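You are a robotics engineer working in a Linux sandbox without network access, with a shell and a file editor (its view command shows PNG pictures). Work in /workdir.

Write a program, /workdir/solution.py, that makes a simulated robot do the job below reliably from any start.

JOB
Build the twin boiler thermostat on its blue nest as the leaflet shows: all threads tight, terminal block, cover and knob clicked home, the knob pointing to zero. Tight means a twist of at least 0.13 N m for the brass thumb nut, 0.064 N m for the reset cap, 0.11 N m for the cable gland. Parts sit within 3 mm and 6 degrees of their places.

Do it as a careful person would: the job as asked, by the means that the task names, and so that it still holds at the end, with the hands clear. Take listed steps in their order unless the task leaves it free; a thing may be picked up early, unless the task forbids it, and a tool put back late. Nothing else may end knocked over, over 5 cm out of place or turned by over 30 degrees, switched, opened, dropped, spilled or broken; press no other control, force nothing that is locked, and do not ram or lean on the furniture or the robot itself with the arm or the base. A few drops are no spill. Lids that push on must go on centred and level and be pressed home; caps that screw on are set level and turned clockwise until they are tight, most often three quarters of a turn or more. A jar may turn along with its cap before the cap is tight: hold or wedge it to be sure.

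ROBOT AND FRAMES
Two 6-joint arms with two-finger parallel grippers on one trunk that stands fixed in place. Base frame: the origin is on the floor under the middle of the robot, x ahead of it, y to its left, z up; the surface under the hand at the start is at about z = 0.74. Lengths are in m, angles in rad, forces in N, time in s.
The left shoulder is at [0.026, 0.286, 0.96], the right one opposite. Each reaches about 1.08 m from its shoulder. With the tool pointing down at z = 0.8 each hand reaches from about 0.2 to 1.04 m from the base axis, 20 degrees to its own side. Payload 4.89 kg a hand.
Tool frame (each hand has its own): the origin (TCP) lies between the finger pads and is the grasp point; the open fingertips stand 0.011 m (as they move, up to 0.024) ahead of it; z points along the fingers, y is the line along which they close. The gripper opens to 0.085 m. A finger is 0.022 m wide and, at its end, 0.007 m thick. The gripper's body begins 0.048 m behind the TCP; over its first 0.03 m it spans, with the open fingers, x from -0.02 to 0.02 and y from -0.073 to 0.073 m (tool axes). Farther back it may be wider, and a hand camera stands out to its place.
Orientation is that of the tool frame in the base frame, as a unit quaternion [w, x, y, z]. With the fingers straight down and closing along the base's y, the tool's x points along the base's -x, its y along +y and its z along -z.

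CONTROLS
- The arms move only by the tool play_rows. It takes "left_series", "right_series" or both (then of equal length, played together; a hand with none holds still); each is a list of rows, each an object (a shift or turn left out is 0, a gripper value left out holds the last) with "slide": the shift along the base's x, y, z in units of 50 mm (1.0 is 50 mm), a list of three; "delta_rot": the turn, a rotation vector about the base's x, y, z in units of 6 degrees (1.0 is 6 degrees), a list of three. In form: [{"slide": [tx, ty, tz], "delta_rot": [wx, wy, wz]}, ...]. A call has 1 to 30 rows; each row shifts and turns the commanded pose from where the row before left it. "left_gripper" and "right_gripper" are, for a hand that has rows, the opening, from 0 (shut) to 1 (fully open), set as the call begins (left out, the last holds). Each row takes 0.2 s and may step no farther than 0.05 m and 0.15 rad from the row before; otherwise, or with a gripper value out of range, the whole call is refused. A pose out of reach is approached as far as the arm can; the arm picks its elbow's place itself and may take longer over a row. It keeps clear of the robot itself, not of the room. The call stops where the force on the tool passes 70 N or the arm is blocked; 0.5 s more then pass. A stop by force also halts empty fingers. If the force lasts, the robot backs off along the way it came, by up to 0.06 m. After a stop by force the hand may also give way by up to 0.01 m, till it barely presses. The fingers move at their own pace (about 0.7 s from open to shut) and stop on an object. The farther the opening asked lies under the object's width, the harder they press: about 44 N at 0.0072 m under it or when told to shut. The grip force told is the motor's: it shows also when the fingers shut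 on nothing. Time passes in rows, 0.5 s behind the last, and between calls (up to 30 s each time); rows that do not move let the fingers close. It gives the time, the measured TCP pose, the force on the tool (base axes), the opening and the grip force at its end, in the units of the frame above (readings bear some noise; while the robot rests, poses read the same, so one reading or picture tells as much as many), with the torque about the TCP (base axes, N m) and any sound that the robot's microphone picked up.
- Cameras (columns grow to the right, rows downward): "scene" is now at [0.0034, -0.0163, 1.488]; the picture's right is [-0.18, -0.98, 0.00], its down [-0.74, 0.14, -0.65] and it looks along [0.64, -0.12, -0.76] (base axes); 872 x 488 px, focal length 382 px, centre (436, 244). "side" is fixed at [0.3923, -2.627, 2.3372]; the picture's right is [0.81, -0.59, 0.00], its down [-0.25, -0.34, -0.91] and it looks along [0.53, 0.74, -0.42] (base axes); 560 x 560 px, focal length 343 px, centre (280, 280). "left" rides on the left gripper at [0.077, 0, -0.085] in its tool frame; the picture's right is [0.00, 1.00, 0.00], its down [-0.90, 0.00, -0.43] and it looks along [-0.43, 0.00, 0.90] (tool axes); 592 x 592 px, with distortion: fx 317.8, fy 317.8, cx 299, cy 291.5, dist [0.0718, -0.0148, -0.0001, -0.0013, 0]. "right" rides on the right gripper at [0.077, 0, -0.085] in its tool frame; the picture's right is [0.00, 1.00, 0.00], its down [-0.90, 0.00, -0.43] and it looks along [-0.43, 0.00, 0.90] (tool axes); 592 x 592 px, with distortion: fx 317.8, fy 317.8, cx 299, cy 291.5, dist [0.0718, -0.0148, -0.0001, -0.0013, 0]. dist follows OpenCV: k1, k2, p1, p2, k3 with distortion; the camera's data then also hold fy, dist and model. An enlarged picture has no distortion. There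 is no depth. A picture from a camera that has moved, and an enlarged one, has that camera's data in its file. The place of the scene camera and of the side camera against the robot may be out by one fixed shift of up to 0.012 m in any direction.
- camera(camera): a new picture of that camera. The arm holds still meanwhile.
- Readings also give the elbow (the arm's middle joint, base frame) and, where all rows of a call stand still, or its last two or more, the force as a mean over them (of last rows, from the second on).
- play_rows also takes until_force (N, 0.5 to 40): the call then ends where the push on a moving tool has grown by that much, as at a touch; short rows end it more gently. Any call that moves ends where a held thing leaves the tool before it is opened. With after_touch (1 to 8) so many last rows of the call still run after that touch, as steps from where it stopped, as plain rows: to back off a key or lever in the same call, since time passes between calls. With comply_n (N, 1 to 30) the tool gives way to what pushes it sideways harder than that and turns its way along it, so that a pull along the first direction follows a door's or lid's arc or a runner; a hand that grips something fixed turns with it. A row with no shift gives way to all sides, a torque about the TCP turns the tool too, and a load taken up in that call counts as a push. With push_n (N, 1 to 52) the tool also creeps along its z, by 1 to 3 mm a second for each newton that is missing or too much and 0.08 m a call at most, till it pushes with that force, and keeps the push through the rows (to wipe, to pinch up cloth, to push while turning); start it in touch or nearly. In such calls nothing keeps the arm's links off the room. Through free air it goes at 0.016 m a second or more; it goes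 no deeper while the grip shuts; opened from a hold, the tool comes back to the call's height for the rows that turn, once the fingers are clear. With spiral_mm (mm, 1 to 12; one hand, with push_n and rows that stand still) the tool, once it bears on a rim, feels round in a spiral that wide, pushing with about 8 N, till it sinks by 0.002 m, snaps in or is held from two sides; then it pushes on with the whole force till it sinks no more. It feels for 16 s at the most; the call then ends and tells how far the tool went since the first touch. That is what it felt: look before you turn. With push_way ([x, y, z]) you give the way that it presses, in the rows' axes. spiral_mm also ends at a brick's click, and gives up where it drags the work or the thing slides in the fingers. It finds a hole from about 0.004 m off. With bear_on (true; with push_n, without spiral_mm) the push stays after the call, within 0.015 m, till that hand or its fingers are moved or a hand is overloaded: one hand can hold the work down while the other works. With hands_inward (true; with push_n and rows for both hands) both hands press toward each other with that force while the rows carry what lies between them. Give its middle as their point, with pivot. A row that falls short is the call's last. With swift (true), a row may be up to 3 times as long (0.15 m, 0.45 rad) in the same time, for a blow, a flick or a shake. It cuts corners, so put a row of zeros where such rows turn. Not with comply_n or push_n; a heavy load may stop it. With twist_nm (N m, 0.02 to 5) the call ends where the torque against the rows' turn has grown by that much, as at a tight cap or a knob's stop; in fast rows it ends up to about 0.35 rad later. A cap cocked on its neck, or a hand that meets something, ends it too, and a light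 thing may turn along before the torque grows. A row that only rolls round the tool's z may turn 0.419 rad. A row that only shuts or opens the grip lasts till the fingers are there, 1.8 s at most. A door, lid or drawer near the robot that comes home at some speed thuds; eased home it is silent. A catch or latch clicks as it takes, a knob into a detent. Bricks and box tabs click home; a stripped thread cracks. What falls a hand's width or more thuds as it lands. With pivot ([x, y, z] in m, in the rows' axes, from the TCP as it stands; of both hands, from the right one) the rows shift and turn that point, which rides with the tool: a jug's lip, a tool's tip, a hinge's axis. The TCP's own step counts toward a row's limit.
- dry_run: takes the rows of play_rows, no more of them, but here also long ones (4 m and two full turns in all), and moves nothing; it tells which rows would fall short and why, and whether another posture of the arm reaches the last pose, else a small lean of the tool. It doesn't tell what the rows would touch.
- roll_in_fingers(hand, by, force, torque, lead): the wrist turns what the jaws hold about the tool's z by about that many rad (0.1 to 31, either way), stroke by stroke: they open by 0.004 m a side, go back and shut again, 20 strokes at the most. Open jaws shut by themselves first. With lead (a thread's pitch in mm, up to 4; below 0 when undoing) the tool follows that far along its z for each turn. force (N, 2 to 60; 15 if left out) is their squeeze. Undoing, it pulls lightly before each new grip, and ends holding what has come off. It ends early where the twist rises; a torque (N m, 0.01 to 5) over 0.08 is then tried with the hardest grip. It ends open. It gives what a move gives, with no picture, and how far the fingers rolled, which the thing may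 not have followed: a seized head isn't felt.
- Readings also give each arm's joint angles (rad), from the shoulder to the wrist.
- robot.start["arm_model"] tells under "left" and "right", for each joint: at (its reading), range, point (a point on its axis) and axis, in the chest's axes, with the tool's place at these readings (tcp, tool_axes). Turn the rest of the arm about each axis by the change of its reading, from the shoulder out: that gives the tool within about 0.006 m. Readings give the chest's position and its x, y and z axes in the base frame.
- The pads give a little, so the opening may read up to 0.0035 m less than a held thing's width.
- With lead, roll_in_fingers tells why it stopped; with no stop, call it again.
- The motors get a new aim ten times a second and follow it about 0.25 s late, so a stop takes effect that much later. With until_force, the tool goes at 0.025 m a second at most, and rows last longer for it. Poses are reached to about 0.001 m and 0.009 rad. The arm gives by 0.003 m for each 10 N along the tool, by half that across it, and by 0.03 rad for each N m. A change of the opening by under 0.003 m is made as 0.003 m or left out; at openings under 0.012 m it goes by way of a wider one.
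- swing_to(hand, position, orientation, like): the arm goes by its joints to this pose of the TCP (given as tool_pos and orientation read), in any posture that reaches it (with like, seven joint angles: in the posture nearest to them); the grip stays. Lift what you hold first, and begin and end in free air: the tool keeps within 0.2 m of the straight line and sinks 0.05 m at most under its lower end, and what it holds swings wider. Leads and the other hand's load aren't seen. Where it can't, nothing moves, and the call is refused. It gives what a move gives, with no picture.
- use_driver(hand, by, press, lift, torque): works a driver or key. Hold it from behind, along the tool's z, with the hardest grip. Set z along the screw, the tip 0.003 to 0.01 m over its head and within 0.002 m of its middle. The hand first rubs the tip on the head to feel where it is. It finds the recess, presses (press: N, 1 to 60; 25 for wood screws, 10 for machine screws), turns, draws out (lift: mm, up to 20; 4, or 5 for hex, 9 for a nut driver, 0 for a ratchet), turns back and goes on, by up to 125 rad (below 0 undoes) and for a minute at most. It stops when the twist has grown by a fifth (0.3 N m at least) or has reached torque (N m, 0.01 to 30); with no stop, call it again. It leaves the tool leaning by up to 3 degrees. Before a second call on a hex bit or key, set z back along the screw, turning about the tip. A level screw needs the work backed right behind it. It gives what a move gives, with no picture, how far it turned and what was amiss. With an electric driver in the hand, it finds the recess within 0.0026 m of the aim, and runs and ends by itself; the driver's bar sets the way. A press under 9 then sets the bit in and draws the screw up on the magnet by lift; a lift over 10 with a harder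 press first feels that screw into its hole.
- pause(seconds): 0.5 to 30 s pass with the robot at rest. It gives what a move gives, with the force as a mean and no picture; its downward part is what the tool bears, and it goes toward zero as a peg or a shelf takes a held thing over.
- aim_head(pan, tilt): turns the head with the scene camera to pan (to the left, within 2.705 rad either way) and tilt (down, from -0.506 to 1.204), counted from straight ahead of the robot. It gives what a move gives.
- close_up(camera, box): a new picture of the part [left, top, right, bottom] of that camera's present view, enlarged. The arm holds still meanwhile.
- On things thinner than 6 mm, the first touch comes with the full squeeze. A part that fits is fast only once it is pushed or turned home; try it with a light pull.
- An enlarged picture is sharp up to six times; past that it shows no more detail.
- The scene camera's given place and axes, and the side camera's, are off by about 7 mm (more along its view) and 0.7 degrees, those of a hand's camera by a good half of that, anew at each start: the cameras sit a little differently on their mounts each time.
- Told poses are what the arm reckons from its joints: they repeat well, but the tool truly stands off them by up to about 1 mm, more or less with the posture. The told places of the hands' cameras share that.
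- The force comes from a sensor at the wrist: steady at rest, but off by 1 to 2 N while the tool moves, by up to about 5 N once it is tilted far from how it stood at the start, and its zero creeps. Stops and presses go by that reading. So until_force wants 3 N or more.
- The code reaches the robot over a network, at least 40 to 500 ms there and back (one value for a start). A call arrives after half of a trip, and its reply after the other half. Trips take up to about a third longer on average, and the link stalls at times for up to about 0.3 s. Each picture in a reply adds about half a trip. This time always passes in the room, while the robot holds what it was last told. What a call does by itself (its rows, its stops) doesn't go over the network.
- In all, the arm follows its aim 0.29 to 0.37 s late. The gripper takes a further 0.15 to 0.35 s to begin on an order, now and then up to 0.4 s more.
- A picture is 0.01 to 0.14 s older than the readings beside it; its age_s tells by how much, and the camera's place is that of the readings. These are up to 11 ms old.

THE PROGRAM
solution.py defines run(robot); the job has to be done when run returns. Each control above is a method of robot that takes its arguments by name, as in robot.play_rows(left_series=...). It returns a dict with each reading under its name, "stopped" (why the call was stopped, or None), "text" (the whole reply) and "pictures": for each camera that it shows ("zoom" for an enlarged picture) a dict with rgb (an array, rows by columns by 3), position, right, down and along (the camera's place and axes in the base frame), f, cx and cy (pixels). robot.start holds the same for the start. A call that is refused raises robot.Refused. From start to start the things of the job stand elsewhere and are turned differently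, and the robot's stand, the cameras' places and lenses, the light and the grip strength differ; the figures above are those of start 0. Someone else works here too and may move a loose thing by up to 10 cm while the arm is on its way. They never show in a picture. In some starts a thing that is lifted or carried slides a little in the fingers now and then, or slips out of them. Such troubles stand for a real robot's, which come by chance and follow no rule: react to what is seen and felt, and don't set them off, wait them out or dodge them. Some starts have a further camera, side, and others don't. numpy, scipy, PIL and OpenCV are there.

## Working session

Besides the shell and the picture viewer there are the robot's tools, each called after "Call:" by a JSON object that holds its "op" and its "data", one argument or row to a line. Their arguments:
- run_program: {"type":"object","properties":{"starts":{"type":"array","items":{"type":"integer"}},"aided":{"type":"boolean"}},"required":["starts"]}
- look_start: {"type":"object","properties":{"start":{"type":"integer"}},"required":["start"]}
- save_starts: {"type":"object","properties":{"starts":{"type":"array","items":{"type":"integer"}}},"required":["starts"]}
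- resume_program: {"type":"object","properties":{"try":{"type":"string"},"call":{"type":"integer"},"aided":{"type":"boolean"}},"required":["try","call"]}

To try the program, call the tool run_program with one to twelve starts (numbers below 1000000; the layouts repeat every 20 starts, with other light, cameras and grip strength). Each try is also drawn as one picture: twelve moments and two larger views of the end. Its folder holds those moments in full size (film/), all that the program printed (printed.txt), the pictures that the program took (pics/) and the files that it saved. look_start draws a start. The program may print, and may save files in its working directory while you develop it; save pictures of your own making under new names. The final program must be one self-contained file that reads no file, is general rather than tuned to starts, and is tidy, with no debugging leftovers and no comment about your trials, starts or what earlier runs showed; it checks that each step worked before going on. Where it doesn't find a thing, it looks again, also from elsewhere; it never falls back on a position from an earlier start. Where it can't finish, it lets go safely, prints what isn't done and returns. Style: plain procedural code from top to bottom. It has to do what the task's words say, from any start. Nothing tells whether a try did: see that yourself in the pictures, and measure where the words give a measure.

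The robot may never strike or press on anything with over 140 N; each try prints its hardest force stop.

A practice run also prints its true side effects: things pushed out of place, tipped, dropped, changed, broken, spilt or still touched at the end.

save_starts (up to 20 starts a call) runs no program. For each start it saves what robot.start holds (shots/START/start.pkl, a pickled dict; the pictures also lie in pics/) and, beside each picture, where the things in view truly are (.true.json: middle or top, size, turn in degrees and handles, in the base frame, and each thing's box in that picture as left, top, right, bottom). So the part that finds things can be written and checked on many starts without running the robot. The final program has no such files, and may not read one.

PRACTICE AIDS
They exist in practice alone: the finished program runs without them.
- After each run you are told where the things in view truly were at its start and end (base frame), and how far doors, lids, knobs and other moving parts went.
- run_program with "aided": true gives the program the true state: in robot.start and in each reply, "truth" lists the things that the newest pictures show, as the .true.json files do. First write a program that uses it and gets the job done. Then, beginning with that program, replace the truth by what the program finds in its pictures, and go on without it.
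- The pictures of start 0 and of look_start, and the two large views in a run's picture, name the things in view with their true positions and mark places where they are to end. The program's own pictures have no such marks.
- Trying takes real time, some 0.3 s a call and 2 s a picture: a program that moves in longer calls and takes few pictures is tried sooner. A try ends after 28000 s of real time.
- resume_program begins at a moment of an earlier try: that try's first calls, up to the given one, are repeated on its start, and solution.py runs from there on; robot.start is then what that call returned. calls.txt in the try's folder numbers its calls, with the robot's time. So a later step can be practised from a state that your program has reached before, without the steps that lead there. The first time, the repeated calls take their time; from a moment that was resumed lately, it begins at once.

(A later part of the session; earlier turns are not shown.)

```bash
cd /workdir; for s in 20 25; do grep "stroke\|short\|rolled\|plan" runs/012_start$s/printed.txt | cut -c1-200; done; echo; grep "profile" runs/012_start20/printed.txt | head -3; grep -n "roll_in" -B3 -A3 runs/012_start25/log.txt | cut -c1-260
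```

```text
  [2 t7 r12] plan chassis at [-272.97 -111.     40.03] left w42 z6.5 9>0 way1.0 n1 to nest c6 1s
  short -0.29
  [23 t36 r85] plan bridge at [ -81.1  -174.4    24.49] right w31 z-1.7 5>0 way1.0 n1 to nest c6 2s
  short -0.07
  [45 t75 r180] plan nut at [ -73.27 -125.27    4.42] left w20 z3.7 2>0 way1.0 n1 to nest c8 0s
  short 3.25
  stroke 0 t106 turned 1.99 total 2.0 z 900.6 Tz 0.02 F [0.5, -0.1, 0.2] stopped False heard None
  stroke 1 t116 turned 5.70 total 7.7 z 900.2 Tz 0.01 F [0.1, -0.5, 0.3] stopped False heard None
  stroke 2 t125 turned 5.70 total 13.4 z 900.1 Tz 0.01 F [-0.2, -0.4, 0.0] stopped False heard None
  stroke 3 t136 turned 5.69 total 19.1 z 899.0 Tz 0.01 F [-0.4, -0.4, 0.1] stopped False heard None
  stroke 4 t147 turned 5.71 total 24.8 z 897.9 Tz -0.03 F [-0.3, 0.0, 0.0] stopped False heard None
  stroke 5 t158 turned 5.70 total 30.5 z 897.6 Tz 0.03 F [0.0, -0.1, -0.2] stopped False heard None
  stroke 6 t168 turned 5.71 total 36.2 z 897.0 Tz 0.02 F [-0.5, 0.2, -0.1] stopped False heard None
  stroke 7 t176 turned 1.63 total 37.8 z 896.8 Tz -0.1 F [0.0, -0.2, -0.1] stopped True heard None
   {'stopped': 'the twist at the wrist rose to the torque asked for', 't': 225.2, 'fingers rolled': 1.431, 'strokes': 3}
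  [153 t293 r868] plan nut at [-145.57 -171.8     6.08] right w20 z3.7 10>0 way1.0 n1 to nest c7 0s
  short 4.06
  stroke 0 t326 turned 3.16 total 3.2 z 901.7 Tz 0.02 F [3.8, 1.0, -0.2] stopped False heard None
  stroke 1 t337 turned 5.71 total 8.9 z 901.0 Tz 0.02 F [0.6, -2.5, 0.1] stopped False heard None
  stroke 2 t347 turned 5.71 total 14.6 z 900.4 Tz 0.01 F [-0.6, -3.0, 0.7] stopped False heard None
  stroke 3 t357 turned 5.72 total 20.3 z 899.9 Tz 0.0 F [0.4, 0.4, -0.4] stopped False heard None
  stroke 4 t368 turned 5.71 total 26.0 z 899.2 Tz -0.01 F [3.1, 0.3, -0.2] stopped False heard None
  stroke 5 t378 turned 5.71 total 31.7 z 898.1 Tz 0.0 F [0.4, 0.0, -0.3] stopped False heard None
  stroke 6 t390 turned 5.70 total 37.4 z 897.6 Tz 0.02 F [0.1, -2.6, 0.1] stopped False heard None
  stroke 7 t397 turned 0.58 total 38.0 z 897.4 Tz -0.12 F [1.3, 0.6, -0.4] stopped True heard None
   {'stopped': 'the twist at the wrist rose to the torque asked for', 't': 447.8, 'fingers rolled': 1.431, 'strokes': 3}
  [2 t7 r12] plan chassis at [ -58.65 -120.8    41.07] left w42 z6.5 5>0 way1.0 n1 to nest c6 1s
  short 0.17
  [23 t41 r107] plan cover at [280.96  80.87  28.99] right w71 z35.6 45>45 way1.0 n3 to None c21 15s
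  short -0.31
  [43 t92 r225] plan cover at [-108.88 -130.45   87.83] left w58 z63.1 45>45 way1.0 n2 to None c13 14s
  short -0.49
  [63 t140 r320] plan cover at [-289.74  -19.38   38.14] left w58 z51.0 0>0 way1.0 n1 to nest c6 0s
  short 0.61
  [85 t177 r435] plan gland at [176.18 -24.78  15.2 ] right w23 z12.2 61>30 way1.0 n2 to gland ring c15 4s
  short -0.35
  [107 t218 r531] plan gland at [ 325.   -125.     19.25] right w23 z11.3 0>0 way1.0 n1 to nest c6 0s
  short 4.01
  stroke 0 t248 turned 2.94 total 2.9 z 920.9 Tz 0.04 F [1.3, 3.6, 0.7] stopped False heard None
  stroke 1 t259 turned 5.71 total 8.6 z 919.7 Tz 0.04 F [-0.2, 4.2, -0.2] stopped False heard None
  stroke 2 t271 turned 5.71 total 14.4 z 918.6 Tz 0.03 F [-0.2, 4.3, -0.2] stopped False heard None
  stroke 3 t281 turned 4.50 total 18.9 z 918.1 Tz 0.0 F [0.3, -0.2, -0.3] stopped True heard None
   {'stopped': 'the twist at the wrist rose to the torque asked for', 't': 336.6, 'fingers rolled': 1.396, 'strokes': 3}
  [203 t410 r1061] plan cap at [54.34 82.31  7.96] right w21 z5.8 15>15 way1.0 n2 to None c14 4s
  short 0.05
  [222 t445 r1146] plan cap at [349.88  -9.2    7.35] right w21 z5.0 0>0 way1.0 n1 to nest c6 0s
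  short 1.55
  stroke 0 t475 turned 2.88 total 2.9 z 918.6 Tz 0.04 F [-0.2, 0.4, -0.6] stopped False heard None
  stroke 1 t485 turned 5.69 total 8.6 z 917.9 Tz 0.04 F [0.1, 0.7, -0.5] stopped False heard None
  stroke 2 t495 turned 5.70 total 14.3 z 917.4 Tz 0.05 F [0.4, 0.5, -0.2] stopped False heard None
  stroke 3 t505 turned 4.54 total 18.8 z 916.6 Tz 0.03 F [1.0, -0.3, -0.2] stopped True heard None
   {'stopped': 'the twist at the wrist rose to the torque asked for', 't': 560.1, 'fingers rolled': 1.379, 'strokes': 3}

  profile 0.10:0.00 0.20:-0.01 0.30:0.00 0.40:0.01 0.50:-0.01 0.60:0.00 0.71:0.00 0.80:-0.01 0.90:-0.01 1.00:0.01 1.10:0.02 1.20:0.03 1.30:0.05 1.40:0.07 1.50:0.09
  profile 0.01:0.11 0.02:0.13 0.04:0.12 0.05:0.12 0.07:0.12 0.08:0.11 0.10:0.12 0.11:0.12 0.13:0.10 0.14:0.14 0.15:0.15 0.17:0.23 0.18:0.17 0.20:0.20
  profile 0.06:0.15 0.12:0.19 0.18:0.18 0.24:0.16 0.30:0.16 0.36:0.10 0.42:0.09 0.48:0.11 0.54:0.13 0.60:0.13 0.66:0.14 0.72:0.14 0.78:0.14 0.84:0.13 0.90:0.16 0.96:0.20 1.02:0.21 1.08:0.19 1.14:0.19 1.21:0.12 1.27:0.07 1.33:0.12 1.38:0.12 1.44:0.17 1.51:0.17 1.57:0.15
238-    #156 319.1 play_rows {'right_series': 4} -> [ 64.96  -0.36 178.  ] F[-0.1  4.4 -0.6] Tz0.100 gap22.7 g35 e[-0.8  1.3  0.1][-0.26 -0.33  8.05] 
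239-  profile 0.10:0.04 0.20:0.04 0.30:0.03 0.40:0.04 0.50:0.04 0.60:0.03 0.70:0.03 0.80:0.04 0.90:0.02 1.00:0.04 1.10:0.04 1.20:0.03 1.30:0.05 1.40:0.04 1.50:0.04 1.60:0.10
240-    #157 321.6 play_rows {'right_series': 8} -> [ 65.16  -0.76 178.5 ] F[-0.8  4.6 -0.2] Tz-0.010 gap22.7 g35 e[-1.2  1.1  0.6][ 0.07 -0.    7.56] 
241:    #158 336.6 roll_in_fingers {'hand': 'right', 'by': 12, 'force': 15, 'torque': 0.15, 'lead': 1.2} -> [ 65.46   0.14 177.79] F[-0.1  0.6 -0.7] Tz0.030 gap33.5 g0 e[-0.3  0.8 -0.1][  2.04   1.45 -98.34]! {'stopped': 'the twist at the wrist rose to the tor
242-       | fingers rolled: 1.396 / strokes: 3 / stopped: the twist at the wrist rose to the torque asked for
243-   {'stopped': 'the twist at the wrist rose to the torque asked for', 't': 336.6, 'fingers rolled': 1.396, 'strokes': 3}
244-    #159 339.2 play_rows {'right_series': 9, 'right_gripper': np.float64(0.351)} -> [ 65.46   0.34 177.79] F[ 0.5  0.9 -0.4] Tz0.010 gap29.6 g0 e[0.2 0.  0. ][ 0.01  0.19 -0.01] 
--
390-    #271 542.6 play_rows {'right_series': 4} -> [ 11.97   0.15 176.77] F[-0.4  0.  -0.4] Tz0.100 gap20.8 g35 e[0.2 0.  0.3][ 0.17 -0.12  4.83] 
391-  profile 0.10:0.03 0.20:0.04 0.30:0.04 0.40:0.04 0.50:0.04 0.60:0.03 0.70:0.04 0.80:0.04 0.90:0.04 1.00:0.04 1.10:0.03 1.20:0.03 1.30:0.04 1.40:0.05 1.50:0.07 1.60:0.10
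392-    #272 545.0 play_rows {'right_series': 8} -> [ 11.97  -0.05 176.87] F[ 0.1  0.4 -0.5] Tz0.010 gap20.8 g35 e[0.  0.  0.4][-0.02 -0.06  4.4 ] 
393:    #273 560.1 roll_in_fingers {'hand': 'right', 'by': 12, 'force': 15, 'torque': 0.09, 'lead': 1.0} -> [ 12.07   0.05 176.57] F[-0.2  0.5 -0.3] Tz0.030 gap31.6 g0 e[ 0.1 -0.1  0.1][ -0.05  -0.03 -96.11]! {'stopped': 'the twist at the wrist rose to the tor
394-       | fingers rolled: 1.379 / strokes: 3 / stopped: the twist at the wrist rose to the torque asked for
395-   {'stopped': 'the twist at the wrist rose to the torque asked for', 't': 560.1, 'fingers rolled': 1.379, 'strokes': 3}
396-    #274 562.7 play_rows {'right_series': 9, 'right_gripper': np.float64(0.327)} -> [ 11.97   0.15 176.67] F[ 0.3  0.7 -0.5] Tz0.030 gap27.6 g0 e[0.1 0.1 0.1][-0.01 -0.16 -0.19] 
```

```bash
cd /workdir; sed -n 241,266p runs/012_start25/log.txt | cut -c1-200; grep -n "roll_in" -A22 runs/012_start20/log.txt | cut -c1-200 | tail -24; cat runs/012_start20/calls.txt | sed -n 215,240p | cut -c1-250
```

```text
    #158 336.6 roll_in_fingers {'hand': 'right', 'by': 12, 'force': 15, 'torque': 0.15, 'lead': 1.2} -> [ 65.46   0.14 177.79] F[-0.1  0.6 -0.7] Tz0.030 gap33.5 g0 e[-0.3  0.8 -0.1][  2.04   1.45 -98.
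       | fingers rolled: 1.396 / strokes: 3 / stopped: the twist at the wrist rose to the torque asked for
   {'stopped': 'the twist at the wrist rose to the torque asked for', 't': 336.6, 'fingers rolled': 1.396, 'strokes': 3}
    #159 339.2 play_rows {'right_series': 9, 'right_gripper': np.float64(0.351)} -> [ 65.46   0.34 177.79] F[ 0.5  0.9 -0.4] Tz0.010 gap29.6 g0 e[0.2 0.  0. ][ 0.01  0.19 -0.01] 
    #160 340.9 play_rows {'right_series': 2, 'right_gripper': 0.0} -> [ 65.06   0.04 177.89] F[-0.8  2.5 -0.3] Tz0.010 gap23.1 g35 e[-0.1  0.4  0.1][-0.1   0.07 -0.12] 
    #161 342.5 play_rows {'right_series': 4} -> [ 65.06  -0.06 177.89] F[-0.8  1.1 -0.4] Tz0.180 gap23.1 g34 e[-0.2  0.4  0.1][-0.11  0.06  0.16] 
    #162 344.2 play_rows {'right_series': 4} -> [ 65.06  -0.26 177.9 ] F[-1.2  1.2 -0.5] Tz0.200 gap23.1 g34 e[-0.4  0.4  0.1][-0.12  0.05  0.45] 
    #163 345.8 play_rows {'right_series': 4} -> [ 65.06  -0.66 178.  ] F[-1.1  1.2  0. ] Tz0.200 gap23.1 g34 e[-0.8  0.4  0.2][-0.24  0.05  0.39] 
    #164 347.4 play_rows {'right_series': 4} -> [ 64.96  -0.86 178.  ] F[-1.3  0.9 -0.7] Tz0.210 gap23.1 g35 e[-1.   0.5  0.2][-0.25  0.04  0.56] 
    #165 349.1 play_rows {'right_series': 4} -> [ 64.96  -0.96 178.  ] F[-1.   1.1 -0.6] Tz0.200 gap23.1 g35 e[-1.1  0.5  0.2][-0.26  0.04  0.16] 
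    #166 350.7 play_rows {'right_series': 4} -> [ 64.96  -0.76 178.  ] F[-1.3  1.3 -0.7] Tz0.210 gap23.1 g35 e[-0.9  0.5  0.2][-0.27  0.16  0.33] 
    #167 352.4 play_rows {'right_series': 4} -> [ 64.96  -0.86 178.  ] F[-0.9  1.1 -0.6] Tz0.200 gap23.1 g35 e[-1.   0.5  0.2][-0.28  0.15  0.62] 
    #168 354.0 play_rows {'right_series': 4} -> [ 64.96  -0.96 178.  ] F[-1.2  3.9 -0.6] Tz0.210 gap23.1 g35 e[-1.1  0.5  0.2][-0.17  0.04  0.22] 
    #169 355.6 play_rows {'right_series': 4} -> [ 64.86  -0.76 178.  ] F[-1.5  0.7 -0.4] Tz0.200 gap23.1 g35 e[-0.9  0.6  0.2][-0.29  0.04  0.5 ] 
    #170 357.3 play_rows {'right_series': 4} -> [ 64.86  -0.86 178.  ] F[-0.8  1.1 -0.6] Tz0.210 gap23.1 g35 e[-1.   0.6  0.2][-0.3   0.03  0.67] 
    #171 358.9 play_rows {'right_series': 4} -> [ 64.96  -0.96 178.  ] F[-0.9  1.7 -0.5] Tz0.200 gap23.1 g35 e[-1.1  0.5  0.2][-0.19  0.03  0.39] 
    #172 360.6 play_rows {'right_series': 4} -> [ 64.86  -0.96 178.  ] F[-0.4  1.2 -0.7] Tz0.350 gap23.1 g35 e[-1.1  0.6  0.2][-0.32  0.03  0.9 ] 
    #173 362.2 play_rows {'right_series': 4} -> [ 64.96  -0.66 178.  ] F[-0.1  1.  -0.6] Tz0.340 gap23.1 g35 e[-0.8  0.5  0.2][-0.1   0.02  0.5 ] 
    #174 363.9 play_rows {'right_series': 4} -> [ 64.96  -0.76 178.  ] F[-0.6  1.  -0.3] Tz0.320 gap23.1 g34 e[-0.9  0.5  0.2][-0.23 -0.1   0.78] 
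  profile 0.01:0.18 0.02:0.20 0.04:0.20 0.05:0.21 0.07:0.20 0.08:0.21 0.09:0.20 0.12:0.21 0.13:0.20 0.14:0.21 0.16:0.20 0.16:0.35 0.18:0.34 0.20:0.32
    #175 365.5 play_rows {'right_series': 4} -> [ 65.16  -0.36 178.  ] F[ 0.1  1.1 -0.4] Tz0.250 gap22.7 g35 e[-0.5  0.3  0.2][-0.04 -0.01  0.43] 
    #176 367.1 play_rows {'right_series': 4} -> [ 65.06  -0.36 178.  ] F[ 0.   1.  -0.4] Tz0.260 gap22.7 g34 e[-0.5  0.4  0.2][-0.32 -0.12  0.41] 
    #177 368.8 play_rows {'right_series': 4} -> [ 65.16  -0.26 178.  ] F[ 0.1  0.6 -0.2] Tz0.390 gap22.4 g35 e[-0.4  0.3  0.2][-0.04 -0.17  0.97] 
    #178 370.4 play_rows {'right_series': 4} -> [ 65.16  -0.26 178.  ] F[ 0.1  0.8 -0.2] Tz0.530 gap22.7 g34 e[-0.4  0.3  0.2][-0.16  0.05  0.81] 
    #179 372.0 play_rows {'right_series': 4} -> [ 65.36   0.24 177.89] F[ 1.6 -0.1 -0.5] Tz0.540 gap23.1 g35 e[0.1 0.1 0.1][-0.31  0.06  0.96] 
    #180 373.7 play_rows {'right_series': 4} -> [ 65.66  -0.06 178.19] F[ 0.3  0.4 -0.1] Tz0.470 gap23.1 g35 e[-0.2 -0.2  0.4][-0.23  0.03  0.76] 
--
303:    #216 447.8 roll_in_fingers {'hand': 'right', 'by': 12, 'force': 15, 'torque': 0.17, 'lead': 0.8} -> [ 48.64  -0.48 157.43] F[ 0.3  0.2 -0.7] Tz-0.010 gap30.4 g0 e[ 0.2 -0.5 -0.2][  1.45   1.52
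304-       | fingers rolled: 1.431 / strokes: 3 / stopped: the twist at the wrist rose to the torque asked for
305-   {'stopped': 'the twist at the wrist rose to the torque asked for', 't': 447.8, 'fingers rolled': 1.431, 'strokes': 3}
306-    #217 450.1 play_rows {'right_series': 8, 'right_gripper': np.float64(0.314)} -> [ 48.54  -0.68 157.53] F[0.4 0.  0.2] Tz-0.010 gap26.4 g0 e[-0.2  0.1  0.1][ 0.03 -0.11  0.1 ] 
307-    #218 451.6 play_rows {'right_series': 2, 'right_gripper': 0.0} -> [ 48.74  -0.68 157.43] F[ 0.  -0.4  0.1] Tz-0.040 gap20.0 g42 e[-0.2 -0.1  0. ][0.04 0.01 0.1 ] 
308-    #219 453.1 play_rows {'right_series': 4} -> [ 48.64  -0.78 157.43] F[-0.3  0.1  0. ] Tz0.030 gap20.0 g43 e[-0.3  0.   0. ][-0.09  0.01  0.26] 
309-    #220 454.6 play_rows {'right_series': 4} -> [ 48.64  -0.78 157.43] F[ 1.1  1.  -0.2] Tz0.180 gap19.6 g42 e[-0.3  0.   0. ][-0.22 -0.11  0.2 ] 
310-    #221 456.1 play_rows {'right_series': 4} -> [ 48.64  -0.78 157.43] F[-0.4 -0.3  0.6] Tz0.060 gap19.6 g43 e[-0.3  0.   0. ][-0.23 -0.11  0.25] 
311-    #222 457.6 play_rows {'right_series': 4} -> [ 48.64  -0.88 157.43] F[ 0.2  0.5 -0.4] Tz0.110 gap19.6 g43 e[-0.4  0.   0. ][-0.24 -0.11  0.31] 
312-    #223 459.1 play_rows {'right_series': 4} -> [ 48.74  -0.88 157.33] F[0.5 1.5 0. ] Tz0.200 gap19.6 g43 e[-0.4 -0.1 -0.1][-0.14 -0.13  0.25] 
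313-    #224 460.6 play_rows {'right_series': 4} -> [ 48.64  -0.88 157.33] F[ 0.9  0.9 -0.2] Tz0.200 gap19.6 g43 e[-0.4  0.  -0.1][-0.15 -0.13  0.3 ] 
314-    #225 462.1 play_rows {'right_series': 4} -> [ 48.64  -0.88 157.33] F[ 0.3 -0.2  0.2] Tz0.080 gap19.6 g43 e[-0.4  0.  -0.1][-0.27 -0.13  0.35] 
315-    #226 463.6 play_rows {'right_series': 4} -> [ 48.64  -0.88 157.33] F[ 0.3 -0.5  0.4] Tz0.100 gap19.6 g43 e[-0.4  0.  -0.1][-0.29 -0.13  0.41] 
316-    #227 465.1 play_rows {'right_series': 4} -> [ 48.64  -0.88 157.33] F[-0.1 -0.3  0.7] Tz0.100 gap19.6 g43 e[-0.4  0.  -0.1][-0.41 -0.12  0.46] 
317-    #228 466.6 play_rows {'right_series': 4} -> [ 48.64  -0.98 157.33] F[ 0.1 -0.4  0.2] Tz0.140 gap19.6 g43 e[-0.5  0.  -0.1][-0.18 -0.03  0.29] 
318-    #229 468.0 play_rows {'right_series': 4} -> [ 48.64  -0.98 157.33] F[ 0.7  0.9 -0.4] Tz0.180 gap19.6 g42 e[-0.5  0.  -0.1][-0.3  -0.02  0.45] 
319-    #230 469.5 play_rows {'right_series': 4} -> [ 48.64  -0.98 157.23] F[ 0.6  0.7 -0.3] Tz0.110 gap19.6 g43 e[-0.5  0.  -0.2][-0.33 -0.14  0.61] 
320-    #231 471.0 play_rows {'right_series': 4} -> [ 48.64  -0.98 157.23] F[ 0.4  0.3 -0.1] Tz0.200 gap19.6 g43 e[-0.5  0.  -0.2][-0.12 -0.18  0.53] 
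321-    #232 472.5 play_rows {'right_series': 4} -> [ 48.64  -0.98 157.23] F[ 0.2  0.3 -0.6] Tz0.110 gap19.6 g43 e[-0.5  0.  -0.2][-0.24 -0.17  0.58] 
322-  profile 0.01:0.03 0.03:0.18 0.04:0.06 0.06:0.11 0.07:0.20 0.09:0.20 0.10:0.08 0.12:0.10 0.13:0.10 0.15:0.14 0.16:0.18 0.17:0.11 0.19:0.20 0.20:0.11
323-    #233 474.0 play_rows {'right_series': 4} -> [ 48.74  -1.08 157.33] F[-0.4  0.3  0.4] Tz0.140 gap20.0 g43 e[-0.6 -0.1 -0.1][-0.17 -0.2   0.17] 
324-    #234 475.5 play_rows {'right_series': 4} -> [ 48.64  -1.08 157.33] F[0.5 0.9 0.6] Tz0.160 gap20.0 g43 e[-0.6  0.  -0.1][-0.25 -0.33  0.1 ] 
325-    #235 477.0 play_rows {'right_series': 4} -> [ 48.64  -1.08 157.23] F[-0.1  0.1  0.6] Tz0.100 gap20.0 g43 e[-0.6  0.  -0.2][-0.07 -0.29  0.34] 
215 433.0 s play_rows
216 447.8 s roll_in_fingers
217 450.1 s play_rows
218 451.6 s play_rows
219 453.1 s play_rows
220 454.6 s play_rows
221 456.1 s play_rows
222 457.6 s play_rows
223 459.1 s play_rows
224 460.6 s play_rows
225 462.1 s play_rows
226 463.6 s play_rows
227 465.1 s play_rows
228 466.6 s play_rows
229 468.0 s play_rows
230 469.5 s play_rows
231 471.0 s play_rows
232 472.5 s play_rows
233 474.0 s play_rows
234 475.5 s play_rows
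235 477.0 s play_rows
236 478.5 s play_rows
237 480.0 s play_rows
238 481.5 s play_rows
239 483.0 s play_rows
240 484.5 s play_rows
```

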